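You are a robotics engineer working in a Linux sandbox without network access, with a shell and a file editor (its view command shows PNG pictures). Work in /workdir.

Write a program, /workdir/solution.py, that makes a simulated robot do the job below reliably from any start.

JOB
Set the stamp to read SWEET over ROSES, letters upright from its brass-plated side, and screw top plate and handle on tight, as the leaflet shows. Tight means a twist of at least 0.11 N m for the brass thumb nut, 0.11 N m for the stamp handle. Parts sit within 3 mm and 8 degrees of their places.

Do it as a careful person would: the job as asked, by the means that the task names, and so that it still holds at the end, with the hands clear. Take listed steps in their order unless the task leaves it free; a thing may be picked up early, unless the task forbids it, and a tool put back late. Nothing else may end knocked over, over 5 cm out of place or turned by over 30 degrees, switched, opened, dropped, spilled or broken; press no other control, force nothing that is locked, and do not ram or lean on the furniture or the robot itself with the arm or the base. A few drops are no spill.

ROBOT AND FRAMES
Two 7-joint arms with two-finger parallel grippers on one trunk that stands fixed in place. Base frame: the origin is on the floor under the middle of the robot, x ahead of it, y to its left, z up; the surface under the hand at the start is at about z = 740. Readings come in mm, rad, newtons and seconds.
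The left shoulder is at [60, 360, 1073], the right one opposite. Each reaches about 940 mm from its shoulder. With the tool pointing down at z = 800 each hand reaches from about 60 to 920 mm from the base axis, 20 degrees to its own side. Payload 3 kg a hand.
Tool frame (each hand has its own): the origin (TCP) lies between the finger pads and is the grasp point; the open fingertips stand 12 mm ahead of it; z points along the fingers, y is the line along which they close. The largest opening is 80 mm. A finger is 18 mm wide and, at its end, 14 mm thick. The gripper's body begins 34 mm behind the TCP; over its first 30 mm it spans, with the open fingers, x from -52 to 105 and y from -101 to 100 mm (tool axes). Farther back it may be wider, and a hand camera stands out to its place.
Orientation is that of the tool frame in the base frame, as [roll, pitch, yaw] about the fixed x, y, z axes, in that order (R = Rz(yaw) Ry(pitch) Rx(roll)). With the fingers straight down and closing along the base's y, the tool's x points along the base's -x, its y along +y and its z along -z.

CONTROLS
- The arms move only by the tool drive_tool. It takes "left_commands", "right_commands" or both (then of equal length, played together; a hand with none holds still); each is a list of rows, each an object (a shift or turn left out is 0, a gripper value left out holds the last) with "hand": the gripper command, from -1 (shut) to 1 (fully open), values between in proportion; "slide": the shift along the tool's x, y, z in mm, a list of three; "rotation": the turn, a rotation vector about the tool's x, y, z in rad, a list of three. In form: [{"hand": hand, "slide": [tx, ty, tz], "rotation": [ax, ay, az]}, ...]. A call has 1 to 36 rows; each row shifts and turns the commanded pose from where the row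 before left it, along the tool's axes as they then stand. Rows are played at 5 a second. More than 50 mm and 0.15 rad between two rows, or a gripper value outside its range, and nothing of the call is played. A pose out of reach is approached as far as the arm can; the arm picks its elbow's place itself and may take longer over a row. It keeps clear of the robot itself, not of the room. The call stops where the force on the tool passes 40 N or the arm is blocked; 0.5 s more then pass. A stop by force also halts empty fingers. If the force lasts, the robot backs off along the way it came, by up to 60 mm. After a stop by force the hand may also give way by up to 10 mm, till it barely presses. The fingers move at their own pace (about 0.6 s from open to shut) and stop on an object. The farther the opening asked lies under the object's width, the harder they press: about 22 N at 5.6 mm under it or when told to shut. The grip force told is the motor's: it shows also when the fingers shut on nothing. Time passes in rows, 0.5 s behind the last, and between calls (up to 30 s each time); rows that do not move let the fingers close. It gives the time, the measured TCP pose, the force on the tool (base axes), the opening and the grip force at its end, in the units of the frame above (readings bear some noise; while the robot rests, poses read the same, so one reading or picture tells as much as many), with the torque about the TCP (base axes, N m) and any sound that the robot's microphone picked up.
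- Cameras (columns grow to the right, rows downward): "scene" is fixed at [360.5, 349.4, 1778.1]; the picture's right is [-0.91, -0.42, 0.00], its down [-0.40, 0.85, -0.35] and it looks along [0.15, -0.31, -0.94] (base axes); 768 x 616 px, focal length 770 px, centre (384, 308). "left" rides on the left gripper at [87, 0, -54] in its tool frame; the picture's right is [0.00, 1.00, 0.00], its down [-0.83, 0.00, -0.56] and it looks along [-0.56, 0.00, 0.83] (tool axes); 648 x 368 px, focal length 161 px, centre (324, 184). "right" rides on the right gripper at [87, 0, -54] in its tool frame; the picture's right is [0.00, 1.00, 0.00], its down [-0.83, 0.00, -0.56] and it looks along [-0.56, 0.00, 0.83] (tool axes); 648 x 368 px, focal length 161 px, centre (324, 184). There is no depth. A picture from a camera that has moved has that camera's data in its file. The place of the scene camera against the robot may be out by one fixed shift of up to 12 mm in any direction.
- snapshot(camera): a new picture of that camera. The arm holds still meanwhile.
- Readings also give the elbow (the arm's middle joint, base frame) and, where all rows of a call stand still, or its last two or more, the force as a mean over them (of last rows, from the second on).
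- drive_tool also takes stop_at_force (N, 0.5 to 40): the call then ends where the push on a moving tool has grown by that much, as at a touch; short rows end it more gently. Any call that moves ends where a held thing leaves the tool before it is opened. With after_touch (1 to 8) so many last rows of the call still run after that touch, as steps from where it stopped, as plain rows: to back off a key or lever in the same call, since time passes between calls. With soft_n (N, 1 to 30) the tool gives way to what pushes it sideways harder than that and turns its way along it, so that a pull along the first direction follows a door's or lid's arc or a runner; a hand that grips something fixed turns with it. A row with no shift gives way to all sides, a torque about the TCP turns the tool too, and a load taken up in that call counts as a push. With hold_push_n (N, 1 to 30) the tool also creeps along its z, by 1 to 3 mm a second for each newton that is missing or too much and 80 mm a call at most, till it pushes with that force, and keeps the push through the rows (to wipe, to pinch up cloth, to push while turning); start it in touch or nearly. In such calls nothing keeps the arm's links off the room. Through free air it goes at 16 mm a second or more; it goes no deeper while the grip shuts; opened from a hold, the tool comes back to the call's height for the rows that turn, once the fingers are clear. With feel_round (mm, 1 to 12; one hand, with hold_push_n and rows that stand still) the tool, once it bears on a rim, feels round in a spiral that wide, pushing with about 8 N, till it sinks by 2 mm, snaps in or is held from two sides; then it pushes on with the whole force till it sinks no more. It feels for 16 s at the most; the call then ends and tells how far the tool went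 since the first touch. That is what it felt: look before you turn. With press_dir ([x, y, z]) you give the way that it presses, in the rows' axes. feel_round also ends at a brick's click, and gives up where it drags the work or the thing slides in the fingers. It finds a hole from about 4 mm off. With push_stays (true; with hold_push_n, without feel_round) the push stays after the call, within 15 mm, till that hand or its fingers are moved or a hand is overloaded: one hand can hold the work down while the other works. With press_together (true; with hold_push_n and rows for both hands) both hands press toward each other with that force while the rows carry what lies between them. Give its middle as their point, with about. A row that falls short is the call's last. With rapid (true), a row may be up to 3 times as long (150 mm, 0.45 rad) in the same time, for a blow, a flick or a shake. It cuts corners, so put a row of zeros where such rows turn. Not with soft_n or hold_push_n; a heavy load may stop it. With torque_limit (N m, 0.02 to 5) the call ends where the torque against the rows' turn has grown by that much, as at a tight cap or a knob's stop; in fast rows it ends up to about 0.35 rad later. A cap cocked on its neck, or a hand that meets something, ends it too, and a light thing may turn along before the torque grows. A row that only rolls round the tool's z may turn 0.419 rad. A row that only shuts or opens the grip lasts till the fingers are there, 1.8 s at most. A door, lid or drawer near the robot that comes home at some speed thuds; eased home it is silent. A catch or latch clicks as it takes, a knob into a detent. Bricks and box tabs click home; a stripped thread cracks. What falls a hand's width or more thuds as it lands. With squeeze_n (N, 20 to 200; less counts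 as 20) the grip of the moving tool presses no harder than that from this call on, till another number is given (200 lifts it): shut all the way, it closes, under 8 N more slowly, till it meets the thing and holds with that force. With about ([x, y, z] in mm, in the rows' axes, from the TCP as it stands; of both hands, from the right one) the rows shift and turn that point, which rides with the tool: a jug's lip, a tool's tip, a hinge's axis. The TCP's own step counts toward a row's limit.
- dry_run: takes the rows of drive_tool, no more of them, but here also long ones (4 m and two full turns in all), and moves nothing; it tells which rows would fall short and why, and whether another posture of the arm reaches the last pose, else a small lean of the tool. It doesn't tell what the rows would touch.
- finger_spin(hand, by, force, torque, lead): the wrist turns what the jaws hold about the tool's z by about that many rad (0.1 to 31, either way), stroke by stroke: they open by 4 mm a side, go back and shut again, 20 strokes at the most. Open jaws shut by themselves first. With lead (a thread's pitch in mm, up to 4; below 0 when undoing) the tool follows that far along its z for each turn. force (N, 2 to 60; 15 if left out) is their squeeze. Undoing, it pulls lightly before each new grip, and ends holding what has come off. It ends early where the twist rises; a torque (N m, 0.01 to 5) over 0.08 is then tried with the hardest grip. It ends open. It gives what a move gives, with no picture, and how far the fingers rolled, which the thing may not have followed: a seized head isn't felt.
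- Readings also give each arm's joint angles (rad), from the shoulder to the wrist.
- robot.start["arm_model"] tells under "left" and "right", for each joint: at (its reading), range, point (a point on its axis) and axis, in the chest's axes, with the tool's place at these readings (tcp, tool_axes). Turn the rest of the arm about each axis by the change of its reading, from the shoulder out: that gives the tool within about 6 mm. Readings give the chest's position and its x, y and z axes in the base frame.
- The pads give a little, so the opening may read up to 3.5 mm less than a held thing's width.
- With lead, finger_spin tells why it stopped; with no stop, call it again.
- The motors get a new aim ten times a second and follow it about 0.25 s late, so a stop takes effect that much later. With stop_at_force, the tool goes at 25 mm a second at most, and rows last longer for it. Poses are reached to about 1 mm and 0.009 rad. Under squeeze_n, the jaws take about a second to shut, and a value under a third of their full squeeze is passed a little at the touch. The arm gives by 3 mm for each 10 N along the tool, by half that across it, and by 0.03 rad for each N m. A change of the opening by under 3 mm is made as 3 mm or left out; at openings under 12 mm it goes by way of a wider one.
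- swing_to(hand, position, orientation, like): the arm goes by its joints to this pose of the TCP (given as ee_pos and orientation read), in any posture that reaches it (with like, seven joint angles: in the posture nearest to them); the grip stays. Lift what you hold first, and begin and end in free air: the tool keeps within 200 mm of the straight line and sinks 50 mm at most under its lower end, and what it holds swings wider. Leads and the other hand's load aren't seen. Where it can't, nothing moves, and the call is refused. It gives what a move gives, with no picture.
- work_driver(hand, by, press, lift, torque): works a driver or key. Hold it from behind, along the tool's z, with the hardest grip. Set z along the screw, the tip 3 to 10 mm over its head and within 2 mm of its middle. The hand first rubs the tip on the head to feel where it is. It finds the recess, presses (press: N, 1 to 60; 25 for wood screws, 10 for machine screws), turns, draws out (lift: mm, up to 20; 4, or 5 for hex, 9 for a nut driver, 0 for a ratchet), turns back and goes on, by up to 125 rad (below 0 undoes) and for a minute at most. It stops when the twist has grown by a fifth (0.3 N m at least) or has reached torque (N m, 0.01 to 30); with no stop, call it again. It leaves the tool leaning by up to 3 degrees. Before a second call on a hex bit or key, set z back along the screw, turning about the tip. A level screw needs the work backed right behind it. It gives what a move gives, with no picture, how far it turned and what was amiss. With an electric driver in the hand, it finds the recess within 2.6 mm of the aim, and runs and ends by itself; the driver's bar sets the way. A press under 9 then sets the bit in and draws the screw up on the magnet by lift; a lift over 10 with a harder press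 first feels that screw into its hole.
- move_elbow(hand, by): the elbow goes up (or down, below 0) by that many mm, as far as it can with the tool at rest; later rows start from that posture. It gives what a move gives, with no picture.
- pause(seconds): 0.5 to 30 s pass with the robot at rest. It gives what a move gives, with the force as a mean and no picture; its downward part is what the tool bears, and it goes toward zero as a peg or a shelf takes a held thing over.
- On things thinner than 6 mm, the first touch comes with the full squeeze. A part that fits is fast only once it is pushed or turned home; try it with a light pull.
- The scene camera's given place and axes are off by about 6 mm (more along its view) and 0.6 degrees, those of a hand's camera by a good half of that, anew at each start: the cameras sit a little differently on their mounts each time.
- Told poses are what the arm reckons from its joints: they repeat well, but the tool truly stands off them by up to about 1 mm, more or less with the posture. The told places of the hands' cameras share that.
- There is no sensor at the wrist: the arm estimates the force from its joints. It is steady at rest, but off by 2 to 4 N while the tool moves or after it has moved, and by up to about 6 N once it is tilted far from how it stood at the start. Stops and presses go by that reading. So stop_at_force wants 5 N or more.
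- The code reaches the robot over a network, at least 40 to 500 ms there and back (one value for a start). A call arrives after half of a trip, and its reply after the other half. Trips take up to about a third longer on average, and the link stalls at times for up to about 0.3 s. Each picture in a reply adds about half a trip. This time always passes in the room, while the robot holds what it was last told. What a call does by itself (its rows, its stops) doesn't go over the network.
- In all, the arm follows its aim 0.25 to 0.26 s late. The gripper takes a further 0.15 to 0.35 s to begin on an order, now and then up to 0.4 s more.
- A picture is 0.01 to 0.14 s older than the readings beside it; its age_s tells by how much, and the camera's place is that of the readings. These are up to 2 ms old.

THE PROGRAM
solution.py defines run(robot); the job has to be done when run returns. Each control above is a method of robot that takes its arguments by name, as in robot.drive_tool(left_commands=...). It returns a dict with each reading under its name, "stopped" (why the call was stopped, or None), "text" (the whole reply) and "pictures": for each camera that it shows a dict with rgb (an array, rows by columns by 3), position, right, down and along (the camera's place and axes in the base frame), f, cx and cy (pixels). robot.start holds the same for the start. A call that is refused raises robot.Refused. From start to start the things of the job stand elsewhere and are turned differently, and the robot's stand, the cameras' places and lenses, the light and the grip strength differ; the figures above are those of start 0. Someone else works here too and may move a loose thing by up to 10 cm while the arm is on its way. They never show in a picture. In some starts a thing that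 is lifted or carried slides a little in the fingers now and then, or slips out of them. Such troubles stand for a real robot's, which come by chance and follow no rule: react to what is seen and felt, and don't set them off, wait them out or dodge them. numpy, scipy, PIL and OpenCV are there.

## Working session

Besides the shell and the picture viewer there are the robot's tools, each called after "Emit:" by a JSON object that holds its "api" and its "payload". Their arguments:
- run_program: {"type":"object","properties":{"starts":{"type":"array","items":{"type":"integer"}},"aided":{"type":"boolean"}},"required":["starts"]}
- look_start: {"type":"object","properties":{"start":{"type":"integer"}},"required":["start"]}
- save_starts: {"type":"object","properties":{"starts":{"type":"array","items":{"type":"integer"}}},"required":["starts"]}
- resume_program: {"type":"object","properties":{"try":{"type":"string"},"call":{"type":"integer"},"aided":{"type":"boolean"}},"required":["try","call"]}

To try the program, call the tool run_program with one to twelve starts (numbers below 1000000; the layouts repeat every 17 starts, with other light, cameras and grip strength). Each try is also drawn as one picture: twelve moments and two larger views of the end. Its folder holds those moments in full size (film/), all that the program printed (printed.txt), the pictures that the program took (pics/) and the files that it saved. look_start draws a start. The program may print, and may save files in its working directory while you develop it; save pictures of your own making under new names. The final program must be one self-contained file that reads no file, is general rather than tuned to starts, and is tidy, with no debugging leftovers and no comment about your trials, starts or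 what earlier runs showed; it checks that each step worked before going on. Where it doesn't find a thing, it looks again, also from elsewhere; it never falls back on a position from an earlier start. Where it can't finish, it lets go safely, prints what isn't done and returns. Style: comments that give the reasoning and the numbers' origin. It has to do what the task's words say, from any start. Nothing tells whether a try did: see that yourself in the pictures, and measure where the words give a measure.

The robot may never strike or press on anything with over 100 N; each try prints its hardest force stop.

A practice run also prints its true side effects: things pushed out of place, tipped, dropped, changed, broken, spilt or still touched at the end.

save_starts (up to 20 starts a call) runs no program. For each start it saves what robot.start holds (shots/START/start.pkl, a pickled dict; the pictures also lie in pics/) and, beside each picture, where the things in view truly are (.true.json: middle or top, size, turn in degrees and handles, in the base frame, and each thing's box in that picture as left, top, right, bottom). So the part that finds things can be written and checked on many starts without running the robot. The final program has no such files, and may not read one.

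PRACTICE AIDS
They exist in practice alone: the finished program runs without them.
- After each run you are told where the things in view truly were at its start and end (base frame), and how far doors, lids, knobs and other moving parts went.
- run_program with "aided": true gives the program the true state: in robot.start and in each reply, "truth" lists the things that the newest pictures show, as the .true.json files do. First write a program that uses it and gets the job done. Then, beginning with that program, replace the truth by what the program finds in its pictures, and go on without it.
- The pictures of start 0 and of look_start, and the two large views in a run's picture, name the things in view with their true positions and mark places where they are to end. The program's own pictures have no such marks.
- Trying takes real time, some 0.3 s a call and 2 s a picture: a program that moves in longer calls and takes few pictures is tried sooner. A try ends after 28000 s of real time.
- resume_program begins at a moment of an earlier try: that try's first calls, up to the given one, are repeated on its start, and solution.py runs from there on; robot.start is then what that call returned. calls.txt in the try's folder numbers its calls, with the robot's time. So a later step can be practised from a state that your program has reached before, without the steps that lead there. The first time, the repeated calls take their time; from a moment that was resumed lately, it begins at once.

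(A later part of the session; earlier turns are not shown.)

```bash
cd /workdir && cat src/a_head.py src/b_geom.py src/c_view.py
```

```text
"""Set the title stamp to SWEET over ROSES and screw its plate and handle on.

Plan
  1. Find the project board and calibrate both hand cameras on its racks.
  2. Survey the table for the loose parts.
  3. Follow the leaflet: far row, near row, top plate, thumb nuts, handle.

Each part is looked at again right before it is gripped, measured in the fingers and
checked in its place. A part that lies on its side is first stood up, and one that
cannot go to its place in one grip is first set down nearer. After any mishap the part
is searched for anew and the step is repeated.

Units are mm, rad, N and N m. A pose is a 4 x 4 matrix.
"""
from dataclasses import dataclass
from functools import lru_cache
from itertools import chain, islice, product

import cv2
import numpy as np
from scipy import ndimage
from scipy.spatial import ConvexHull
from scipy.spatial.transform import Rotation

# --------------------------------------------------------------------------------------
# Dimensions, measured in calibrated hand-camera pictures. The kit's frame lies on the
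# table under the holder's middle; x points away from the brass plate, y to the left.
# --------------------------------------------------------------------------------------
TABLE_Z = 740.0                     # from the task; each arm makes it exact by a touch
BOARD_TOP, RACK_TOP, REST_TOP = 9.0, 16.0, 17.0
DECK_TOP = 27.0                     # the holder's face with the pockets
POST_TOP = 43.0                     # its two posts, level with the seated letters
STUD_TOP, STUD_Y, STUD_RADIUS = 56.0, 67.0, 2.5
POCKET, POCKET_PITCH, ROW_X = 16.0, 22.0, 17.0
RACK_HOLE = 16.5
RACK_HOLES = [(x, side * 187.0 + y) for side in (1, -1)
              for x, y in ((20, -52), (20, 0), (20, 52), (-40, -26), (-40, 26))]
REST_X, REST_Y = -125.0, 40.0       # the two rests that carry the plate

HEAD, STEM, RUBBER = 19.0, 15.0, 13.0           # widths of a letter block's three steps
BLOCK_HEIGHT, HEAD_FOOT, STEM_FOOT = 32.0, 16.0, 3.0
PLATE_WIDTH, PLATE_LENGTH, PLATE_THICK, PLATE_STUD = 58.0, 152.0, 6.0, 8.0

WORDS = ("SWEET", "ROSES")          # far row, near row


class Mishap(Exception):
    """A step went wrong in a way that a fresh attempt may mend."""


# --------------------------------------------------------------------------------------
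# Geometry
# --------------------------------------------------------------------------------------
def rot(axis, angle):
    return Rotation.from_euler(axis, angle).as_matrix()


def make_pose(origin=(0, 0, 0), axes=np.eye(3)):
    pose = np.eye(4)
    pose[:3, :3], pose[:3, 3] = axes, origin
    return pose


def flat_pose(x, y, z, yaw):
    return make_pose((x, y, z), rot("z", yaw))


def small_pose(six):
    """The pose of a shift (first three numbers) and a rotation vector (last three)."""
    return make_pose(six[:3], Rotation.from_rotvec(six[3:]).as_matrix())


def carry(pose, points):
    return np.asarray(points, float) @ pose[:3, :3].T + pose[:3, 3]


def yaw_of(pose):
    return float(np.arctan2(pose[1, 0], pose[0, 0]))


def wrap(angle):
    return (angle + np.pi) % (2 * np.pi) - np.pi


def unit(v):
    return v / np.maximum(np.linalg.norm(v, axis=-1, keepdims=True), 1e-9)


def bell(x, width):
    """A bell curve with long tails, for errors that are now and then much larger."""
    return (1 + (x / width) ** 2 / 5) ** -3


inv = np.linalg.inv
UP = np.array([0.0, 0.0, 1.0])


@dataclass
class Box:
    """A cuboid, by its least and greatest corner in the frame of a pose."""
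    low: tuple
    high: tuple
    pose: np.ndarray = None

    def __post_init__(self):
        self.low, self.high = np.array(self.low, float), np.array(self.high, float)
        self.pose = np.eye(4) if self.pose is None else self.pose

    def moved(self, pose):
        return Box(self.low, self.high, pose @ self.pose)

    def corners(self):
        return carry(self.pose, list(product(*zip(self.low, self.high))))

    def distance(self, points):
        """Distance of each point from the surface, below zero inside."""
        local = carry(inv(self.pose), points)
        out = np.maximum(self.low - local, local - self.high)
        return np.linalg.norm(np.maximum(out, 0), axis=-1) + np.minimum(out.max(-1), 0)

    def crossing(self, starts, ends, grow=0.0):
        """The share of each line's length at which it enters; infinite if it misses."""
        back = inv(self.pose)
        start = carry(back, starts)
        way = carry(back, ends) - start
        way[np.abs(way) < 1e-9] = 1e-9
        a, b = (self.low - grow - start) / way, (self.high + grow - start) / way
        enter, leave = np.minimum(a, b).max(-1), np.maximum(a, b).min(-1)
        return np.where((enter < leave) & (leave > 0), enter, np.inf)

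    def top(self, points):
        """The height of its upper side at these places; minus infinity beside it."""
        ground = np.asarray(points) * (1, 1, 0)
        return 2000 * (1 - self.crossing(ground + 2000 * UP, ground))

    def surface(self, spacing):
        """Points all over its faces."""
        ticks = [np.linspace(a, b, int(np.ceil((b - a) / spacing)) + 1)
                 for a, b in zip(self.low, self.high)]
        grid = np.stack(np.meshgrid(*ticks), -1).reshape(-1, 3)
        return carry(self.pose, grid[((grid == self.low) | (grid == self.high)).any(1)])


def slab(x, y, size_x, size_y, bottom, top):
    return Box((x - size_x / 2, y - size_y / 2, bottom), (x + size_x / 2, y + size_y / 2, top))


BOARD = slab(-55, 0, 260, 600, 0, BOARD_TOP)
RACKS = [slab(-10, side * 187, 100, 144, 0, RACK_TOP) for side in (1, -1)]
RESTS = [slab(REST_X, side * REST_Y, 36, 12, 0, REST_TOP) for side in (1, -1)]
CRADLE = slab(0, 0, 86, 166, 0, RACK_TOP)       # the corner stops round the holder
DECK = slab(0, 0, 72, 152, BOARD_TOP, DECK_TOP)
POSTS = [slab(0, side * STUD_Y, 32, 16, DECK_TOP, POST_TOP) for side in (1, -1)]
STUDS = [slab(0, side * STUD_Y, 5, 5, POST_TOP, STUD_TOP) for side in (1, -1)]
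BRASS_PLATE = slab(-37, 0, 2, 50, 11, 25)
FIXTURES = RACKS + RESTS + [CRADLE, DECK] + POSTS + STUDS
# Where a loose part may rest: the table round the board, the board, the racks, and the
# holder, on which a block can be deep in a pocket, in its mouth, or on top of others.
SHELVES = ([slab(-300, 0, 230, 1040, -1, 0), slab(165, 0, 180, 1040, -1, 0)]
           + [slab(-55, side * 410, 260, 220, -1, 0) for side in (1, -1)] + [BOARD] + RACKS + [DECK]
           + [slab(0, 0, 50, 110, 0, top) for top in (DECK_TOP - 16, DECK_TOP - 3, POST_TOP)])
POCKETS = [(x, (2 - k) * POCKET_PITCH) for x in (ROW_X, -ROW_X) for k in range(5)]
BLOCK = [slab(0, 0, HEAD, HEAD, HEAD_FOOT, BLOCK_HEIGHT),
         slab(0, 0, STEM, STEM, STEM_FOOT, HEAD_FOOT),
         slab(0, 0, RUBBER, RUBBER, 0, STEM_FOOT)]


def hand_boxes(opening):
    """The gripper in its tool frame: the task's figures, refined from pictures of it."""
    boxes = [Box((-21, -102, -70), (21, 102, -34)),             # body
             Box((-32, -102, -125), (32, 102, -70)),
             Box((-52, -18, -90), (-28, 18, -40)),              # the box on its back
             Box((-18, -15, -24), (18, 15, 0), make_pose((83, 0, -52), rot("y", -0.6))),
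             Box((20, -8, -104), (90, 8, -72)),                 # camera, above, and its stalk
             Box((-60, -60, -280), (60, 60, -125))]             # wrist
    for side in (1, -1):
        for inner, outer, half, low, high in ((0, 14, 9, -8, 12), (3, 21, 10, -21, -8),
                                              (6, 28, 11, -34, -21)):
            a, b = sorted((side * (opening / 2 + inner), side * (opening / 2 + outer)))
            boxes.append(Box((-half, a, low), (half, b, high)))
    return boxes


CAMERA = np.array([87.0, 0.0, -54.0])       # in the tool's frame
DOWN = np.diag([-1.0, 1.0, -1.0])


def tool_pose(position, yaw=0.0, lean=0.0):
    """Fingers down, closing along a level line. At yaw 0 the camera is on the robot's
    side. A lean above 0 turns the tool about the closing line and lifts the camera."""
    return make_pose(position, rot("z", yaw) @ DOWN @ rot("y", lean))


def tool_angles(tool):
    """Yaw and lean of a tool pose."""
    yaw = np.arctan2(-tool[0, 1], tool[1, 1])
    along = DOWN @ rot("z", -yaw) @ tool[:3, 2]
    return float(yaw), float(np.arctan2(along[0], along[2]))


def shifted(pose, shift):
    return make_pose(pose[:3, 3] + shift, pose[:3, :3])


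def at_height(pose, z):
    return shifted(pose, UP * (z - pose[2, 3]))


# --------------------------------------------------------------------------------------
# Pictures and model fitting
# --------------------------------------------------------------------------------------
class View:
    """A hand camera's picture, with the tool's pose and opening when it was taken."""

    def __init__(self, picture, tool, opening, mount):
        self.rgb = picture["rgb"]
        u, _, vt = np.linalg.svd(np.array([picture[k] for k in ("right", "down", "along")]).T)
        self.told = make_pose(picture["position"], u @ vt)
        self.focal = picture["f"]
        self.centre = np.array([picture["cx"], picture["cy"]]) - 0.5    # of pixel indices
        self.tool, self.opening = tool, opening
        self.lifted = 0.0       # how much higher than told the hand has turned out to be
        self.set_mount(mount)
        self.free = self.outside([box.moved(tool) for box in hand_boxes(opening)], 3)

    def set_mount(self, mount):
        """Correct the told camera pose by how the camera really sits on its mount."""
        self.camera = self.told @ small_pose(mount)
        self.eye = self.camera[:3, 3]

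    def correct(self, change):
        """Correct the pose from which the picture was taken."""
        self.camera, self.tool = change @ self.camera, change @ self.tool
        self.eye, self.lifted = self.camera[:3, 3], self.lifted + change[2, 3]

    def depth(self, points):
        return (np.asarray(points) - self.eye) @ self.camera[:3, 2]

    def project(self, points):
        local = (np.asarray(points) - self.eye) @ self.camera[:3, :3]
        return local[..., :2] / np.maximum(local[..., 2:], 1e-3) * self.focal + self.centre

    def on_level(self, pixels, z):
        """Where the pixels' lines of sight meet the level plane at height z."""
        flat = (np.asarray(pixels, float) - self.centre) / self.focal
        way = np.concatenate([flat, np.ones_like(flat[..., :1])], -1) @ self.camera[:3, :3].T
        return self.eye + way * (z - self.eye[2]) / way[..., 2:]

    def outside(self, boxes, margin):
        """A mask of the pixels that lie at least margin pixels off all these boxes."""
        covered = np.zeros(self.rgb.shape[:2], np.uint8)
        for box in boxes:
            points = box.corners()
            if self.depth(points).min() < 15:           # cut off what is behind the lens
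                points = box.surface(12)
                points = points[self.depth(points) >= 15]
            if len(points):
                hull = cv2.convexHull(np.round(self.project(points)).astype(np.int32))
                cv2.fillConvexPoly(covered, hull, 1)
        return 1 - cv2.dilate(covered, np.ones((2 * margin + 1,) * 2, np.uint8))

    def sees(self, points):
        """Whether each point falls in the picture and clear of the hand itself."""
        pixels = self.project(points)
        inside = ((pixels > 2) & (pixels < np.array(self.rgb.shape[1::-1]) - 3)).all(-1)
        return inside & (sample(self.free, pixels, cv2.INTER_NEAREST) > 0)

    def hidden(self, point):
        return any(box.distance(point) > 3 and box.crossing(self.eye, point) < 1 for box in self.screens)


def sample(image, pixels, method=cv2.INTER_LINEAR):
    """The image's values at an array of pixel places of any shape."""
    flat = np.clip(pixels.reshape(-1, 2), -9999, 9999).astype(np.float32)
    count, width = len(flat), 1024                      # remap wants a bounded 2-D map
    grid = np.zeros(((count // width + 1) * width, 2), np.float32)
    grid[:count] = flat
    values = cv2.remap(image, grid.reshape(-1, width, 2), None, method,
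                       borderMode=cv2.BORDER_REPLICATE)
    return values.reshape((-1,) + image.shape[2:])[:count].reshape(pixels.shape[:-1] + image.shape[2:])


def level_grid(centre, half_x, half_y, step):
    """Points on the level plane through centre; rows run along x, columns along y."""
    xs, ys = (np.arange(-int(half / step), int(half / step) + 1) * step for half in (half_x, half_y))
    return np.stack(np.meshgrid(xs, ys, [0.0], indexing="ij"), -1)[:, :, 0] + centre


def rim(x, y, z, size_x, size_y, bright_inside, spacing=3.0):
    """Edge samples round a level rectangle, as rows of point, tangent, way to the dark."""
    rows = []
    for axis, side in product((0, 1), (1, -1)):
        out, along = np.eye(3)[axis] * side, np.eye(3)[1 - axis]
        reach, length = (size_x, size_y)[axis] / 2, (size_y, size_x)[axis] - 3.0
        for t in np.linspace(-length / 2, length / 2, int(length / spacing) + 1):
            rows.append([(x, y, z) + out * reach + along * t, along, out if bright_inside else -out])
    return np.array(rows)


def edge_frames(view, pose, edges):
    """Pixels of posed edge samples, and unit normals in the picture toward the dark side."""
    points = carry(pose, edges[:, 0])
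    pixels = view.project(points)
    along, dark = (view.project(points + 0.1 * edges[:, k] @ pose[:3, :3].T) - pixels for k in (1, 2))
    normal = unit(along)[:, ::-1] * (1, -1)
    return pixels, normal * np.where((normal * dark).sum(1) < 0, -1, 1)[:, None]


def edge_slopes(image, pixels, normals, reach):
    """How steeply the image falls along each normal, in quarter pixels out to +-reach."""
    steps = np.arange(-reach - 1, reach + 1.1, 0.25)
    lines = pixels[:, None] + normals[:, None] * steps[:, None]
    beside = normals[:, None, ::-1] * (0.7, -0.7)
    profile = sum(sample(image, lines + k * beside) for k in (-1, 0, 1)) / 3
    slope = -4 * ndimage.gaussian_filter1d(profile, 2.0, axis=1, order=1)
    return steps[4:-4], slope[:, 4:-4]


def find_edges(image, pixels, normals, reach, least):
    """The steepest fall near each pixel: its place, and whether there is a clear one."""
    steps, slope = edge_slopes(image, pixels, normals, reach)
    if slope.ndim == 3:                                 # colours: a change either way counts
        slope = np.linalg.norm(slope, axis=2)
    best = (slope * (1 - 0.3 * (steps / reach) ** 2)).argmax(1)
    inner, rows = np.clip(best, 1, len(steps) - 2), np.arange(len(pixels))
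    before, peak, after = (slope[rows, inner + k] for k in (-1, 0, 1))
    between = np.clip(0.5 * (before - after) / np.minimum(before - 2 * peak + after, -1e-6), -2, 2)
    return pixels + normals * (steps[inner] + between / 4)[:, None], (best == inner) & (peak > least)


def fit_edges(place, spread, sights, reaches=(4, 2.5, 1.5)):
    """Fit parameters so that a model's edges fall on those in the pictures.

    place(x) gives the model's pose for the parameters x, which start at zero and have
    the prior deviations spread. sights(pose) lists, for each picture, the view, the
    image to search, the least slope that counts and the edge samples that it shows.
    Returns the parameters and the share of the samples that agree with them.
    """
    spread = np.array(spread, float)
    x, share = np.zeros(len(spread)), 0.0
    for reach in reaches:
        found, total = [], 0
        for view, image, least, edges in sights(place(x)):
            if len(edges):
                pixels, normals = edge_frames(view, place(x), edges)
                spots, clear = find_edges(image, pixels, normals, reach, least)
                found.append((view, edges[clear, 0], spots[clear], normals[clear]))
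                total += len(edges)
        if sum(len(points) for _, points, _, _ in found) < 8:
            return x, 0.0

        def misfit(x):
            pose = place(x)
            return np.concatenate([((view.project(carry(pose, points)) - spots) * normals).sum(1)
                                   for view, points, spots, normals in found])

        for _ in range(4):
            error = misfit(x)
            slopes = np.array([(misfit(x + step) - error) / step.sum()
                               for step in np.diag(spread * 1e-3)]).T
            # Cauchy weights. Neighbouring samples err together, so each counts as one of 1 px.
            weighted = slopes.T / (1 + (error / (0.25 * reach)) ** 2)
            x = x - np.linalg.solve(weighted @ slopes + np.diag(spread ** -2.0),
                                    weighted @ error + x / spread ** 2)
        share = float((np.abs(misfit(x)) < 0.8).sum() / total)
    return x, share


RACK_EDGES = np.vstack([rim(-10, side * 187, RACK_TOP, 100, 144, True, 5) for side in (1, -1)]
                       + [rim(x, y, RACK_TOP, RACK_HOLE, RACK_HOLE, False) for x, y in RACK_HOLES])


def red_of(view):
    return view.rgb[..., 0].astype(np.float32)


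def rack_sights(views, kit):
    """The racks' edges, pale on the dark board, where the pictures show them large enough."""
    points = carry(kit, RACK_EDGES[:, 0])
    for view in views:
        shown = view.sees(points) & (np.linalg.norm(points - view.eye, axis=1) < 480)
        yield view, red_of(view), 5.0, RACK_EDGES[shown]


def find_kit(views):
    """The kit's frame, by its two pale racks on the dark board; None if it isn't seen."""
    step = 5.0
    grid = level_grid((620, 0, TABLE_Z + RACK_TOP), 620, 760, step)
    total, weights = np.zeros((2,) + grid.shape[:2], np.float32)
    for view in views:
        colour = sample(view.rgb, view.project(grid)).astype(np.float32)
        weight = view.sees(grid) / np.linalg.norm(grid - view.eye, axis=-1) ** 4
        total += weight * np.clip(colour[..., 0] - colour[..., 2], 0, 110)
        weights += weight
    warmth = total / np.maximum(weights, 1e-20)
    patch, matches = level_grid((0, 0, 5), 350, 350, step), []
    for yaw in np.radians(np.arange(-180, 180, 3)):
        local = patch @ rot("z", yaw)
        board = BOARD.distance(local) < 0
        racks = np.any([rack.distance(local) < 0 for rack in RACKS], 0)
        pattern = np.where(board, racks + 0.5 * (DECK.distance(local + 10 * UP) < 0), 0)
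        pattern = np.where(board, pattern - pattern[board].mean(), 0).astype(np.float32)
        sums = [cv2.filter2D(image, -1, kernel.astype(np.float32), borderType=cv2.BORDER_CONSTANT)
                for image, kernel in ((warmth, pattern), (warmth, board), (warmth ** 2, board))]
        variance = np.maximum(sums[2] - sums[1] ** 2 / board.sum(), 25.0 * board.sum())
        score = sums[0] / np.sqrt(variance * (pattern ** 2).sum())
        x, y, _ = grid[np.unravel_index(score.argmax(), score.shape)]
        matches.append((score.max(), yaw, flat_pose(x, y, TABLE_Z, yaw)))
    # The outline is nearly the same after half a turn; the racks' holes decide.
    _, best_yaw, _ = max(matches, key=lambda m: m[0])
    fits = []
    for turn in (0, np.pi):
        guess = max((m for m in matches if abs(wrap(m[1] - best_yaw - turn)) < 0.2), key=lambda m: m[0])[2]
        x, share = fit_edges(lambda x: guess @ flat_pose(*x), (15, 15, 4, 0.05),
                             lambda kit: rack_sights(views, kit), (6, 5, 4, 3, 2))
        fits.append((share, guess @ flat_pose(*x)))
    share, kit = max(fits, key=lambda fit: fit[0])
    return kit if share > 0.3 else None


def calibrate(views, kit):
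    """Fit one camera's mount and the kit's frame to views of the racks from many sides."""
    def place(x):
        for view in views:
            view.set_mount(x[3:])
        return kit @ flat_pose(x[0], x[1], 0, x[2])

    # The mount's deviations are the task's, about 3 mm and 0.3 degrees, with some to spare.
    x, share = fit_edges(place, (8, 8, 0.03, 4, 4, 6, 0.007, 0.007, 0.007),
                         lambda pose: rack_sights(views, pose), (8, 6, 4, 3, 2, 1.5))
    return x[3:], place(x), share
```

```bash
cd /workdir && sed -n 1,330p src/d_parts.py
```

```text
# --------------------------------------------------------------------------------------
# The loose parts. A part's frame lies at the middle of its foot, with z along its axis;
# a block's x is the reading direction, the plate's x its width.
# --------------------------------------------------------------------------------------
WOOD, BRASS, RED, DULL = range(4)       # a nut's foot is dull: it mirrors the ground


def lathe(*profile):
    """Points on a convex turned body, from (height, radius) pairs."""
    angles = np.linspace(0, 2 * np.pi, 20, endpoint=False)
    return np.array([(r * np.cos(a), r * np.sin(a), z) for z, r in profile for a in angles])


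@dataclass
class Kind:
    name: str
    pieces: list            # convex pieces, each as (points, colour)
    boxes: list             # for keeping clear of it
    height: float
    width: float            # where the fingers take it
    waist: float            # the height of that place
    grip_depth: float       # how far the fingertips reach down from its top when it stands
    rests: list             # how it can lie on a level surface: (tilt, height of its middle)


LETTER = Kind("block", [(box.corners(), colour) for box, colour in zip(BLOCK, (WOOD, WOOD, RED))],
              BLOCK, BLOCK_HEIGHT, HEAD, 23.0, 7.5, [(0, 16), (np.pi / 2, 9.5), (np.pi, 16)])
NUT = Kind("thumb nut", [(lathe((4, 8.7), (10.5, 8.7), (14, 3)), BRASS), (lathe((0, 8.7), (4, 8.7)), DULL)],
           [slab(0, 0, 17, 17, 0, 14)], 14.0, 18.0, 6.0, 11.8, [(0, 7), (np.pi / 2, 9), (np.pi, 7)])
HANDLE = Kind("handle", [(lathe((0, 9), (3, 9), (9, 6)), RED),
                         (lathe((9, 6), (14, 7), (24, 14), (35, 14), (42, 5)), RED)],
              [slab(0, 0, 17, 17, 0, 18), slab(0, 0, 26, 26, 18, 42)], 42.0, 28.0, 29.5, 21.0,
              [(0, 21), (np.pi / 2, 14), (1.38, 13), (np.pi, 21)])
PLATE = Kind("top plate", [(lathe((PLATE_THICK, STUD_RADIUS), (14, STUD_RADIUS)), BRASS)],
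             [slab(0, 0, PLATE_WIDTH, PLATE_LENGTH, 0, PLATE_THICK), slab(0, 0, 5, 5, 0, 14)],
             14.0, PLATE_WIDTH, 3.0, 17.0, [(0, 7)])


@dataclass
class Part:
    kind: Kind
    pose: np.ndarray
    score: float = 0.0
    letter: str = None

    @property
    def middle(self):
        return carry(self.pose, UP * self.kind.height / 2)

    @property
    def tilt(self):
        return np.arccos(np.clip(self.pose[2, 2], -1, 1))

    def boxes(self):
        return [box.moved(self.pose) for box in self.kind.boxes]

    def opaque_boxes(self):
        return self.boxes()[self.kind is PLATE:]


def resting(kind, middle, yaw, tilt):
    """A part's pose, its axis tipped toward the yaw's direction."""
    return make_pose(middle, rot("z", yaw) @ rot("y", tilt)) @ make_pose(-UP * kind.height / 2)


def lowest_point(kind, pose):
    points = kind.boxes[0].corners() if kind is PLATE else np.vstack([points for points, _ in kind.pieces])
    return carry(pose, points)[:, 2].min()


def level_shifts(reach, step):
    return level_grid((0, 0, 0), reach, reach, step).reshape(-1, 3)


def cube_shifts(reach, step):
    return np.array(list(product(np.arange(-reach, reach + step / 2, step), repeat=3)))


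def nearest_views(views, point, count):
    """The views that show a level patch round a point largest."""
    around = point + np.array([(x, y, 0) for x, y in product((-9, 9), repeat=2)])
    showing = [view for view in views if view.sees(around).all() and not view.hidden(point)]
    return sorted(showing, key=lambda view: -(view.eye - point)[2] / np.linalg.norm(view.eye - point) ** 3)[:count]


# ---- Outlines, by colour ---------------------------------------------------------------
BOX_SIDES = np.array([(0, 1, 3, 2), (4, 5, 7, 6), (0, 1, 5, 4), (2, 3, 7, 6), (0, 2, 6, 4), (1, 3, 7, 5)])
EDGE_WEIGHT = 3.0


def hues(view):
    logs = np.log(cv2.GaussianBlur(view.rgb.astype(np.float32), (0, 0), 0.6) + 8)
    return logs[..., 0] - logs[..., 1], logs[..., 1] - logs[..., 2]


def doubled(vectors):
    """Vectors with their angles doubled, so that an edge is the same either way round."""
    x, y = np.moveaxis(vectors, -1, 0)
    return np.stack([x * x - y * y, 2 * x * y], -1) / np.maximum(np.hypot(x, y), 1e-6)[..., None]


def edge_evidence(view):
    """The direction of the sharp edges at each pixel, as a doubled vector up to 1 long."""
    light = np.log(cv2.GaussianBlur(inked(view), (0, 0), 0.6) + 12)
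    down, across = np.gradient(light)
    strongest = cv2.dilate(np.hypot(down, across), np.ones((3, 3), np.uint8))
    return doubled(np.dstack([down, -across])) / (strongest + 0.05)[..., None]      # grain reaches 0.02


def weigh_colours(view, kit, fitted, leaflet):
    """Give a view the evidence for wood, brass and red at each pixel, from -1 to 1, and
    for edges, which alone show a block before a rack.

    Ratios of the colours hardly change in the hand's shadow. "Warmth" is the mix of them
    in which the green mat and the grey board are alike; every part lies 0.2 or more above
    them. Before the pale fittings only the brass's and the red's own hues tell; before
    the red-brown holder, the blocks' wood is 0.1 to 0.25 more yellow than red.
    """
    redness, yellowness = hues(view)
    warmth = 0.62 * redness + 0.78 * yellowness
    ground = cv2.resize(warmth, None, fx=0.125, fy=0.125, interpolation=cv2.INTER_AREA)
    ground = cv2.morphologyEx(ground, cv2.MORPH_OPEN, np.ones((9, 9), np.uint8))
    warmth = warmth - cv2.resize(cv2.blur(ground, (3, 3)), warmth.shape[::-1])
    warmth += 0.25 * ((view.rgb[..., 0] > 248) & (warmth > 0.05))       # overexposure pales the wood
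    halfway = np.clip(0.45 * cv2.dilate(warmth, np.ones((5, 5), np.uint8)), 0.14, 0.33)   # up a blurred edge
    warm, red, deep_red, brass = (np.clip(x / 0.1, -1, 1) for x in
                                  (warmth - halfway, redness - 0.52, redness - 0.72, yellowness - 0.8))
    before_ground = [np.minimum(warm, np.minimum(-red, 0.6 - 0.4 * brass)),
                     np.minimum(warm, np.minimum(-deep_red, 0.55 + 0.45 * brass)),
                     np.minimum(warm, 0.3 + 0.7 * red)]
    before_fixtures = [np.minimum(0, -deep_red), np.minimum(brass, -red), deep_red]
    holder = view.outside([box.moved(kit) for box in [DECK] + POSTS], 0) == 0
    holder = ndimage.binary_erosion(holder, iterations=2) & (view.free * view.outside(fitted, 2) > 0)
    if holder.any():
        paler = (yellowness - redness)[holder]
        before_fixtures[WOOD][holder] = np.clip((paler - np.percentile(paler, 40) - 0.11) / 0.06, -1, 1)
    plain = view.outside([box.moved(kit) for box in FIXTURES] + fitted, 2)[..., None] > 0
    view.evidence = np.where(plain, np.dstack(before_ground), np.dstack(before_fixtures))
    view.evidence[..., BRASS] = ndimage.grey_closing(view.evidence[..., BRASS], 7)     # its gleam
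    pictured = [Box(box.low + 25 * UP, box.high, box.pose) for box in leaflet[:1]]      # over its margin
    view.evidence = np.dstack([view.evidence, edge_evidence(view)]) * (view.free * view.outside(pictured, 2))[..., None]
    view.screens = [box.moved(kit) for box in [DECK] + POSTS] + fitted


def draw(view, kind, pose, fine=3):
    """How much of each pixel each colour covers, and a block's edges, in a window; and
    the window's corner."""
    pieces = [(carry(pose, points), BRASS if colour == DULL and pose[2, 2] < 0.5 else colour)
              for points, colour in kind.pieces]
    pieces.sort(key=lambda piece: -np.linalg.norm(piece[0].mean(0) - view.eye))
    outlines = [np.clip(view.project(points), -100, 750) for points, _ in pieces]
    corner = np.floor(np.vstack(outlines).min(0)).astype(int) - 2
    size = np.ceil(np.vstack(outlines).max(0)).astype(int) - corner + 3
    colours, edges = (np.zeros((size[1] * fine, size[0] * fine, depth), np.float32) for depth in (3, 2))
    weights = (1, 1, 3 if kind is LETTER else 1)        # the rubber tells the ends apart
    for outline, (points, colour) in zip(outlines, pieces):
        outline = np.round(((outline - corner + 0.5) * fine - 0.5) * 16).astype(np.int32)
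        cv2.fillConvexPoly(colours, cv2.convexHull(outline), (weights * np.eye(4)[colour, :3]).tolist(), shift=4)
        if kind is LETTER:
            cv2.fillConvexPoly(edges, cv2.convexHull(outline), (0, 0), shift=4)
            middles = points[BOX_SIDES].mean(1)
            facing = BOX_SIDES[((middles - points.mean(0)) * (view.eye - middles)).sum(1) > 0]
            starts, ends = outline[facing.ravel()], outline[np.roll(facing, 1, 1).ravel()]
            for start, end, way in zip(starts.tolist(), ends.tolist(), doubled(unit(1.0 * ends - starts))):
                cv2.line(edges, start, end, (EDGE_WEIGHT * way).tolist(), fine, shift=4)
    return np.dstack([cv2.resize(layer, size, interpolation=cv2.INTER_AREA) for layer in (colours, edges)]), corner


def window(image, corner, size):
    """A cut-out of the image, with zeros beyond its border."""
    cut = np.zeros((size[1], size[0]) + image.shape[2:], image.dtype)
    (left, top), (right, bottom) = np.clip([corner, corner + size], 0, image.shape[1::-1])
    if left < right and top < bottom:
        cut[top - corner[1]:bottom - corner[1], left - corner[0]:right - corner[0]] = image[top:bottom, left:right]
    return cut


def most_evidence(view, part):
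    """What a perfect match would gather. Where colours tell nothing, little is expected."""
    cover, corner = draw(view, part.kind, part.pose)
    telling = np.where(window(view.evidence, corner, cover.shape[1::-1]) != 0, 1.0, 0.2)
    return 1 + (np.abs(cover) * telling * (1, 1, 1, 0.55, 0.55)).sum()


def match_outline(views, kind, poses, shifts):
    """The pose and shift at which a part's outline covers the most evidence.

    Returns the part, whose score is 1 for a perfect match, and the sum of the evidence.
    """
    best = (None, -np.inf)
    for pose in poses:
        middle, total = carry(pose, UP * kind.height / 2), 0.0
        for view in views:
            cover, corner = draw(view, kind, pose)
            moves = view.project(middle + shifts) - view.project(middle)
            reach = int(min(np.abs(moves).max(), 80)) + 3
            patch = window(view.evidence, corner - reach, np.array(cover.shape[1::-1]) + 2 * reach)
            sums = sum(cv2.matchTemplate(patch[..., k], cover[..., k], cv2.TM_CCORR)
                       for k in np.flatnonzero(cover.any((0, 1))))
            total += sample(sums, moves + reach, cv2.INTER_CUBIC)
        if total.max() > best[1]:
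            best = (Part(kind, shifted(pose, shifts[total.argmax()])), total.max())
    part, total = best
    part.score = total / sum(most_evidence(view, part) for view in views)
    return part, total


def refine_outline(views, part, reach=4.0):
    """The same part with its place, and its turn about the upright, fitted more finely."""
    round_about = part.kind is not LETTER and np.sin(part.tilt) < 0.1
    for turns in ((-0.24, -0.12, 0, 0.12, 0.24), (-0.08, -0.04, 0, 0.04, 0.08)):
        part, total = match_outline(views, part.kind, pivoted(part, UP, (0,) if round_about else turns),
                                    level_shifts(reach, reach / 8))
        reach = 1.5
    return part, total


def pivoted(part, axis, turns):
    """A part's poses when turned about an axis through its middle."""
    pivot = make_pose(part.middle)
    return [pivot @ small_pose(np.r_[0, 0, 0, axis * turn]) @ inv(pivot) @ part.pose for turn in turns]


def propped(views, part):
    """The part as it may lie with one end or side on something higher."""
    for size in (1.0, 1.0, 0.4):
        shifts = cube_shifts(3 * size, size)
        along = part.pose[:3, 2]
        for axis in [unit(np.cross(along, UP)), UP] + [along] * (part.kind is LETTER):
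            part, total = match_outline(views, part.kind, pivoted(part, axis, size * np.linspace(-0.3, 0.3, 5)), shifts)
    return part, total


def explain(views, boxes):
    """Take a known thing's pixels out of the evidence, so that they count for no other."""
    for view in views:
        view.evidence[view.outside(boxes, 1) == 0] = -0.01


# ---- Letters ---------------------------------------------------------------------------
# The ink on the blocks' top faces, in cells of 1 mm: x from -7 to 7, y from 6 down to -4.
GLYPHS = """
     .....     |....        ...|   ........    |   +++++++++.  |  .......      |     .....     |
    .+. .+.    |.+#+    .   .#.|   .##+...+.   |  .+..+#+..+.  |  .+#+..++.    |   .++...++.   |
    ++   ..    | .#+   .#.  .+ |    ##.   ..   |   .  .#+  ..  |   +#+   ##    |   +#.   .#+   |
    +#.        |  ##.  +#+  +. |    ##.        |      +#+      |   +#+   ##.   |  .##     +#.  |
    .##+.      |  +#. .###  +  |    ##. .+     |      +#+      |   +#+  .#+    |  .#+     +#+  |
     .####.    |  .#+ +.+#. +  |    ##++++     |      +#+      |   +#+..+#.    |  +#+     +#+  |
       .+#+    |   ##.+ .#++.  |    ##.  .     |      +#+      |   +#+.+#+     |  .#+     +#+  |
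    .    +#    |   +##+  ###   |    ##.        |      +#+      |   +#+ .#+     |  .##     +#.  |
    +    ++    |   .##   +#+   |    ##.    +   |      +#+      |   +#+  .#+    |   +#.   .#+   |
    ++...+.    |    #+   .#.   |   .##+...++   |     .+##.     |   +#+   +#.   |    ++. .++.   |
    ......     |    ..    +.   |   .........   |     .....     |  .....   ...  |     .....     |
"""
FACE_STEP, FACE_HALF = 0.5, 9.0
LEGIBLE = 0.68          # real faces correlate by 0.72 or more, other things by 0.65 at most


def face_pattern(index):
    """A top face's brightness on the grid of level_grid."""
    ink = np.array([[" .+#".index(c) / 3 for c in row.split("|")[index]]
                    for row in GLYPHS.strip("\n").split("\n")])
    x, y, _ = np.moveaxis(level_grid((0, 0, 0), FACE_HALF, FACE_HALF, FACE_STEP), -1, 0)
    face = 1 - 0.9 * ndimage.map_coordinates(ink, [6 - y, x + 7], order=1, mode="grid-constant")
    face[(np.abs(x) < 6.8) & (np.abs(y + 7.1) < 0.7)] = 0.25        # the red underline
    return ndimage.gaussian_filter(face, 1.0).astype(np.float32)


FACES = {letter: face_pattern(index) for index, letter in enumerate("SWETRO")}


def evenly_lit(patch, step):
    """Divide by the brightness between the strokes: the hand's shadow often lies on a face."""
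    size = 2 * round(2 / step) + 1      # no stroke is 4 mm wide
    paper = cv2.morphologyEx(cv2.GaussianBlur(patch, (0, 0), 0.5 / step), cv2.MORPH_CLOSE, np.ones((size, size), np.uint8))
    return patch / np.maximum(paper, 8)


def inked(view):
    """Brightness without the red channel, in which the underline doesn't show."""
    return view.rgb[..., 1:].mean(2, np.float32)


def match_face(views, poses, reach, letters=tuple(FACES)):
    """The block whose top face correlates best with the pictures, shifted by up to reach."""
    grid = level_grid((0, 0, BLOCK_HEIGHT), FACE_HALF + reach, FACE_HALF + reach, FACE_STEP)
    images = [inked(view) for view in views]
    best = None
    for pose in poses:
        patches = [evenly_lit(sample(image, view.project(carry(pose, grid))), FACE_STEP)
                   for view, image in zip(views, images)]
        for letter in letters:
            score = np.mean([cv2.matchTemplate(patch, FACES[letter], cv2.TM_CCOEFF_NORMED)
                             for patch in patches], 0)
            if best is None or score.max() > best[0]:
                best = (score.max(), score, pose, letter)
    _, score, pose, letter = best
    fine = cv2.resize(score, None, fx=5, fy=5, interpolation=cv2.INTER_CUBIC)
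    peak = np.array(np.unravel_index(fine.argmax(), fine.shape)) - (len(fine) - 1) / 2
    return Part(LETTER, pose @ flat_pose(*(peak * FACE_STEP / 5), 0, 0), float(fine.max()), letter)


def turned(pose, turns):
    return [pose @ flat_pose(0, 0, 0, turn) for turn in turns]


def read_block(views, pose, reach, turns):
    """An upright block near a pose, with its letter."""
    part = match_face(views, turned(pose, turns), reach)
    return match_face(views, turned(part.pose, np.linspace(-0.12, 0.12, 9)), 1.5)


# ---- Which way up a nut is ---------------------------------------------------------------
def hollowness(views, nut):
    """How much darker a nut's foot is in its middle than round it, as a logarithm."""
    shifts, total, weights = level_shifts(1.2, 0.4)[:, None], np.zeros(1), 0.3
    for view in views:
        way = nut.pose[:3, 3] - view.eye
        weight = max(0.0, unit(way) @ nut.pose[:3, 2] - 0.25) * 170 ** 2 / (way @ way)
        around, middle = (np.log(sample(view.rgb, view.project(shifts + carry(nut.pose, lathe((0, radius)))))[..., :2].mean(2) + 4)
                          for radius in (5.8, 0))
        total, weights = total + weight * (np.percentile(around, 20, axis=1) - middle[:, 0]), weights + weight
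    return total.max() / weights


def turn_nut(views, nut):
    """The nut as it rests. Its outline is only a little larger when it has fallen over,
    but then its threaded hollow shows as a dark spot."""
```

```bash
cd /workdir && sed -n 331,660p src/d_parts.py
```

```text
    level, options = lowest_point(NUT, nut.pose), []
    for tilt, height in NUT.rests[::1 if len(views) > 1 else 2]:        # one view can't tell a lying one
        options += [match_outline(views, NUT, [resting(NUT, (*nut.middle[:2], level + height), yaw, tilt)], level_shifts(4, 0.5))
                    for yaw in (np.radians(np.arange(0, 360, 15)) if np.sin(tilt) > 0.1 else [0.0])]
    (standing, total), *others = options
    fallen = max((other for other, _ in others), key=lambda other: hollowness(views, other))
    larger = max(more for _, more in others) / max(total, 1.0)
    # This measure is 0.1 at most for a standing nut and 0.45 at least for a fallen one.
    return fallen if hollowness(views, fallen) + 2 * (larger - 1) > 0.3 else standing


# ---- Searching -------------------------------------------------------------------------
def shelf_grid(shelf, height, step):
    """Points at a height over a box's top, and a little beyond its edges."""
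    middle, half = (shelf.low + shelf.high) / 2, (shelf.high - shelf.low) / 2 + 16
    return carry(shelf.pose, level_grid((*middle[:2], shelf.high[2] + height), *half[:2], step))


def support_levels(shelves, point):
    """The heights of the surfaces that a part near this point may rest on."""
    tops = [shelf.top(point + level_shifts(12, 12)).max() for shelf in shelves]
    return np.unique(np.round([top for top in tops if top > 0], 1))


def mosaic(views, grid, values):
    """What the pictures show at a grid's points, by values(view, pixels), the nearer ones
    counting for more. It fades to zero where there are only distant ones."""
    total, weights = np.zeros((2,) + grid.shape[:-1], np.float32)
    for view in views:
        weight = view.sees(grid) * (200 / np.linalg.norm(grid - view.eye, axis=-1)) ** 3
        total += weight * values(view, view.project(grid))
        weights += weight
    return total / (weights + 0.15)


def peaks(scores, points, least, apart):
    """The best points, one after the other. The caller may lower scores meanwhile."""
    while scores.max() > least:
        index = np.unravel_index(scores.argmax(), scores.shape)
        scores[np.linalg.norm((points - points[index])[..., :2], axis=-1) < apart] = -1
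        yield points[index]


def face_likeness(views, grid):
    """How well each point of a 1 mm grid correlates with any top face, turned any way."""
    ink = mosaic(views, grid, lambda view, pixels: evenly_lit(sample(inked(view), pixels), 1.0) - 1)
    disc = (np.linalg.norm(level_grid((0, 0, 0), FACE_HALF, FACE_HALF, 1.0), axis=-1) < 9.3).astype(np.float32)
    best = np.zeros_like(ink)
    for face, degrees in product(FACES.values(), range(0, 360, 15)):
        pattern = ndimage.rotate(face, degrees, reshape=False, order=1, mode="nearest")[::2, ::2]
        pattern = (pattern - pattern[disc > 0].mean()) * disc
        best = np.maximum(best, cv2.filter2D(ink, -1, pattern / np.linalg.norm(pattern)))
    spread = cv2.filter2D(ink ** 2, -1, disc) - cv2.filter2D(ink, -1, disc) ** 2 / disc.sum()
    return best / np.sqrt(np.maximum(spread, 0) + 0.3)      # grain alone is to count for little


def find_upright_blocks(views, shelves):
    """The blocks whose faces can be read, whatever their colour and their ground."""
    grids = [shelf_grid(shelf, BLOCK_HEIGHT, 1.0) for shelf in shelves]
    scores = np.concatenate([face_likeness(views, grid).ravel() for grid in grids])
    blocks = []
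    for spot in peaks(scores, np.vstack([grid.reshape(-1, 3) for grid in grids]), LEGIBLE, 12):
        near = nearest_views(views, spot, 3)
        readings = [read_block(near, flat_pose(*spot[:2], level, 0), 4, np.radians(np.arange(0, 360, 15)))
                    for level in support_levels(shelves, spot) if len(near) > 1]
        block = max(readings, key=lambda block: block.score, default=None)
        if block and block.score > LEGIBLE:
            blocks.append(block)
    return blocks


def identify(views, shelves, spot):
    """The part whose outline best explains the pictures near a spot, or None."""
    near = nearest_views(views, spot, 5)
    if len(near) < 2:
        return None
    shifts, options = level_shifts(18, 1.2), []
    present = np.mean([sample(view.evidence[..., :3], view.project(spot + shifts)) > 0.5 for view in near], (0, 1))
    for kind in (LETTER, NUT, HANDLE):
        if sum(present[colour] * weight for colour, weight in SIGNS[kind.name]) < 0.013:
            continue
        for (tilt, height), level in product(kind.rests[:1 if kind is NUT else None], support_levels(shelves, spot)):
            span = 2 * np.pi if np.sin(tilt) > 0.1 else np.pi / 2 if kind is LETTER else 0.1
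            poses = [resting(kind, (*spot[:2], level + height), yaw, tilt) for yaw in np.arange(0, span, 0.3)]
            options.append(match_outline(near[:3], kind, poses, shifts))
    options = [refine_outline(near, part) for part, _ in sorted(options, key=lambda option: -option[1])[:3]]
    part, total = max(options, key=lambda option: option[1], default=(None, 0))
    if part is None or part.score < 0.15:
        return None
    if part.kind is not NUT and np.sin(part.tilt) > 0.5:
        leaning, more = propped(near, part)
        part = leaning if more > 1.1 * total else part
    if part.score < 0.33:
        return None
    return turn_nut(nearest_views(views, spot, 8), part) if part.kind is NUT else part


SIGNS = {LETTER.name: ((WOOD, 1), (RED, 3)), NUT.name: ((BRASS, 1),), HANDLE.name: ((RED, 1),)}


def find_parts(views, shelves, fitted):
    """All blocks, nuts and handles that rest on these boxes, but for the fitted ones."""
    def loose(part):
        return all(np.linalg.norm(part.middle - other.middle) > 8 for other in fitted)

    parts = list(filter(loose, find_upright_blocks(views, shelves)))
    for part in parts + [part for part in fitted if part.kind is not LETTER]:
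        explain(views, part.opaque_boxes())
    grids = [shelf_grid(shelf, 8, 3.0) for shelf in shelves]
    # The rubber is small, and all the colour that shows of a block on a rack.
    promise = np.concatenate([ndimage.gaussian_filter(promise_at(views, grid, (1, 1, 3)), 1.5).ravel() for grid in grids])
    points = np.vstack([grid.reshape(-1, 3) for grid in grids])
    for spot in peaks(promise, points, 0.08, 15):
        part = identify(views, shelves, spot)
        if part and loose(part):
            parts.append(part)
            explain(views, part.boxes())
            promise[np.min([box.distance(points) for box in part.boxes()], 0) < 10] = -1
    return parts


def promise_at(views, grid, weights):
    """How far the pictures agree that something of these colours is at each point."""
    return mosaic(views, grid, lambda view, pixels: sample((view.evidence[..., :3] * np.float32(weights)).max(2), pixels))


# ---- The clear plate -------------------------------------------------------------------
PLATE_EDGES = rim(0, 0, PLATE_THICK, PLATE_WIDTH, PLATE_LENGTH, True)


def colour_logs(view):
    return np.log(cv2.GaussianBlur(view.rgb.astype(np.float32), (0, 0), 0.8) + 8)


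def plate_sights(views, pose):
    """Its edges are faint, and paler or darker by the light: any change of colour counts."""
    for view in views:
        yield view, colour_logs(view), 0.012, PLATE_EDGES[view.sees(carry(pose, PLATE_EDGES[:, 0]))]


def laid_down(ground, pose):
    """The plate's pose at this place and turn, come to rest on whatever is under it."""
    under = level_grid((0, 0, 0), PLATE_WIDTH / 2, PLATE_LENGTH / 2, 1.9).reshape(-1, 3)
    middle = Part(PLATE, pose).middle
    for _ in range(4):          # the more it tilts, the less ground it covers
        floor = ground.under(carry(pose, under))
        # It lies on that face of the ground's convex hull which is under its middle.
        faces = ConvexHull(np.vstack([floor, floor[0] - 99 * UP]) - middle).equations
        faces = faces[faces[:, 2] > 0.4]
        *normal, offset = faces[(faces[:, 3] / faces[:, 2]).argmax()]
        across = unit(np.cross(pose[:3, 1], normal))
        middle = middle + UP * (PLATE.height / 2 - offset) / normal[2]
        pose = make_pose(middle, np.c_[across, np.cross(normal, across), normal]) @ make_pose(-UP * PLATE.height / 2)
    return pose


def fit_plate(views, ground, pose):
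    """The plate lying near a pose; its score is the share of its edges that show."""
    for reaches in ((5, 4, 3), (3, 2, 1.5)):
        pose = laid_down(ground, pose)
        x, share = fit_edges(lambda x: pose @ flat_pose(x[0], x[1], 0, x[2]), (3, 3, 0.06),
                             lambda p: plate_sights(views, p), reaches)
        pose = pose @ flat_pose(x[0], x[1], 0, x[2])
    return Part(PLATE, laid_down(ground, pose), share)


def outline_contrast(views, images, pose):
    """The mean colour step across the plate's sides, each taken as a whole."""
    steps = [0.0]
    for (view, image), out in product(zip(views, images), np.unique(PLATE_EDGES[:, 2], axis=0)):
        side = PLATE_EDGES[(PLATE_EDGES[:, 2] == out).all(1), 0]
        side = side[view.sees(carry(pose, side))]
        if len(side) > 8:
            inner, outer = (sample(image, view.project(carry(pose, side + k * out))) for k in (-3, 3))
            steps.append(min(np.linalg.norm(np.median(inner - outer, 0)), 0.1))
    return np.mean(steps)


def find_plate(views, kit, ground):
    """The plate, by its stud amid its outline; or None."""
    explain(views, [box.moved(kit) for box in STUDS + [BRASS_PLATE]])
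    grids = carry(kit, [level_grid((-50, 0, z), 210, 200, 2.5) for z in range(10, 75, 4)])
    promise = np.where(grids[..., 2] > ground.under(grids)[..., 2] + 5, promise_at(views, grids, (0.1, 1, 0.1)), -1)
    found = []
    for spot in islice(peaks(promise, grids, -0.2, 10), 6):
        near = nearest_views(views, spot, 5)
        if len(near) < 2:
            continue
        stud = match_outline(near, PLATE, [flat_pose(*(spot - 10 * UP), 0)], cube_shifts(5, 1))[0]
        poses = [laid_down(ground, pose) for pose in turned(stud.pose, np.radians(np.arange(0, 180, 3)))]
        poses = [pose for pose in poses if abs(Part(PLATE, pose).middle - stud.middle)[2] < 5]
        if poses:
            images = [colour_logs(view) for view in near]
            plate = fit_plate(near, ground, max(poses, key=lambda pose: outline_contrast(near, images, pose)))
            plate.score += 0.3 * stud.score     # the stud is thin: it scores from -0.5 up, glints under -0.8
            if np.linalg.norm(plate.middle - stud.middle) < 6 and plate.score > 0.2:
                found.append(plate)
    return max(found, key=lambda plate: plate.score, default=None)


# ---- A close look ----------------------------------------------------------------------
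CRADLE_EDGES = rim(0, 0, RACK_TOP, *(2 * CRADLE.high[:2]), True, 2.5)
KIT_EDGES = np.vstack([RACK_EDGES, CRADLE_EDGES[(np.abs(CRADLE_EDGES[:, 0, :2]) > (24, 64)).all(1)]]
                      + [rim(REST_X, side * REST_Y, REST_TOP, 36, 12, True) for side in (1, -1)])


def unhidden(view, pose, edges, screens):
    points = carry(pose, edges[:, 0])
    short = points + 4 * unit(view.eye - points)        # so that no box hides its own edges
    hidden = np.any([box.crossing(view.eye, short, 1.0) < 1 for box in screens], 0)
    return edges[view.sees(points) & ~hidden]


def sight_kit(view, kit, screens):
    """The kit's frame from its pale fittings in one picture, or None if they don't show.

    The camera looks aslant, so a millimetre of error in its told height would shift all
    that it sees by as much. That height is put right here.
    """
    edges = unhidden(view, kit, KIT_EDGES, screens)
    edges = edges[np.linalg.norm(carry(kit, edges[:, 0]) - view.eye, axis=1) < 270]

    def fit(spread, reaches):
        return fit_edges(lambda x: kit @ flat_pose(*x), spread, lambda _: [(view, red_of(view), 4.0, edges)], reaches)

    x, share = fit((2, 2, 1.0, 0.01), (3, 2, 1.5))
    far, far_share = fit((6, 6, 1.0, 0.03), (8, 5, 3, 2, 1.5))      # the board slides easily
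    if far_share > share + 0.1:
        x, share = far, far_share
    if share < 0.35:
        return None
    trust = 4.0 if share * len(edges) > 80 else 0.6     # few edges hardly tell height from place
    view.correct(make_pose(UP * np.clip(-x[2], -trust, trust)))
    return kit @ flat_pose(x[0], x[1], 0, x[3])


def sight_holder(view, kit, filled, screens):
    """The holder's frame from its pockets and letters: it has 1 mm of play on the board."""
    edges = np.vstack([rim(x, y, POST_TOP, HEAD, HEAD, True, 4) if k < filled
                       else rim(x, y, DECK_TOP, POCKET, POCKET, False) for k, (x, y) in enumerate(POCKETS)])
    x, _ = fit_edges(lambda x: kit @ flat_pose(x[0], x[1], 0, x[2]), (0.7, 0.7, 0.005),
                     lambda pose: [(view, red_of(view), 2.0, unhidden(view, pose, edges, screens))], (2.5, 1.5))
    return kit @ flat_pose(x[0], x[1], 0, x[2])


def steepness(eye, part):
    """The sine of the angle at which a camera looks down on a part's top."""
    return unit(eye - part.middle - UP * part.kind.height / 2)[2]


def recognise(views, ground, part):
    """The part as the last of these close pictures shows it, or None if it is no longer
    near its place. The others help to tell which way up a nut is."""
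    view = views[-1]
    if part.kind is PLATE:
        plate = fit_plate([view], ground, part.pose)
        if plate.score > 0.6:
            return plate
        stud, _ = match_outline([view], PLATE, [part.pose], level_shifts(3, 0.5))
        return stud if stud.score > -0.3 else None
    if part.kind is LETTER:
        foot = flat_pose(*part.middle[:2], lowest_point(LETTER, part.pose), 0)
        block = read_block([view], foot, 8, np.radians(np.arange(0, 360, 15)))
        if block.score > (LEGIBLE if part.tilt < 0.1 else 0.82):    # a lying block shows letters too
            return block
        if part.tilt < 0.1 and steepness(view.eye, part) > 0.6:     # its face would have shown
            return None
    found, _ = refine_outline([view], part, 8)
    found.letter = part.letter
    if part.kind is NUT:
        found = turn_nut(views, found)
        if found.tilt < 0.1:
            found, _ = refine_outline([view], found)
    return found if found.score > 0.3 else None


# ---- The surroundings ------------------------------------------------------------------
LEAFLET_WIDTH, LEAFLET_HEIGHT, LEAFLET_LEAN = 420.0, 310.0, 0.46        # on its card stand


def find_surroundings(views, kit):
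    """The leaflet, as a list of boxes, and points on whatever else lies on the mat.

    A place on the table is taken if it looks green in none of the pictures.
    """
    step = 4.0
    local = level_grid((0, 0, 0), 420, 640, step)
    grid, board = carry(kit, local), carry(kit, level_grid((-55, 0, BOARD_TOP), 120, 290, 10))
    seen, green = np.zeros((2,) + grid.shape[:2])
    for view in views:
        redness = hues(view)[0]
        grey = np.percentile(sample(redness, view.project(board[view.sees(board)])), 30)
        shown = view.sees(grid) & (np.linalg.norm(grid - view.eye, axis=-1) < 450)
        seen += shown
        green += shown & (sample(redness, view.project(grid)) < grey - 0.14)
    known = (seen > 1) & (BOARD.distance(local + UP) > 6)
    taken = known & (green <= 0.2 * seen)
    patch, matches = level_grid((0, 0, 0), 260, 260, step), []
    foot = Box((0, -LEAFLET_WIDTH / 2, -99), (100, LEAFLET_WIDTH / 2, 99))
    for yaw in np.radians(np.arange(-30, 30.1, 1.0)):
        turned_patch = patch @ rot("z", yaw)
        gap = foot.distance(turned_patch)
        pattern = np.where(np.abs(gap) < 14, -np.sign(gap), 0) * (turned_patch[..., 0] < 80)
        score = cv2.filter2D(known * (2.0 * taken - 1), -1, pattern / np.abs(pattern).sum())
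        score[local[..., 0] < BOARD.high[0]] = 0
        x, y, _ = local[np.unravel_index(score.argmax(), score.shape)]
        matches.append((score.max(), kit @ flat_pose(x, y, 0, yaw)))
    score, pose = max(matches, key=lambda match: match[0])
    half = LEAFLET_WIDTH / 2
    leaflet = [Box((-4, -half, 0), (150, half, LEAFLET_HEIGHT), pose @ make_pose(axes=rot("y", LEAFLET_LEAN))),
               Box((0, -half, 0), (220, half, 2), pose)] if score > 0.5 else []
    if leaflet:
        taken &= Box((-8, -half - 8, -1), (400, half + 8, 1), pose).distance(grid) > 0
    # What is left and wider than any part, such as a cloth, is taken for a heap.
    taken = ndimage.binary_dilation(ndimage.distance_transform_edt(taken) * step > 24, iterations=10, mask=taken)
    heights = np.minimum(10 + 1.0 * step * ndimage.distance_transform_edt(taken), 55)
    return leaflet, (grid + heights[..., None] * UP)[taken]
```

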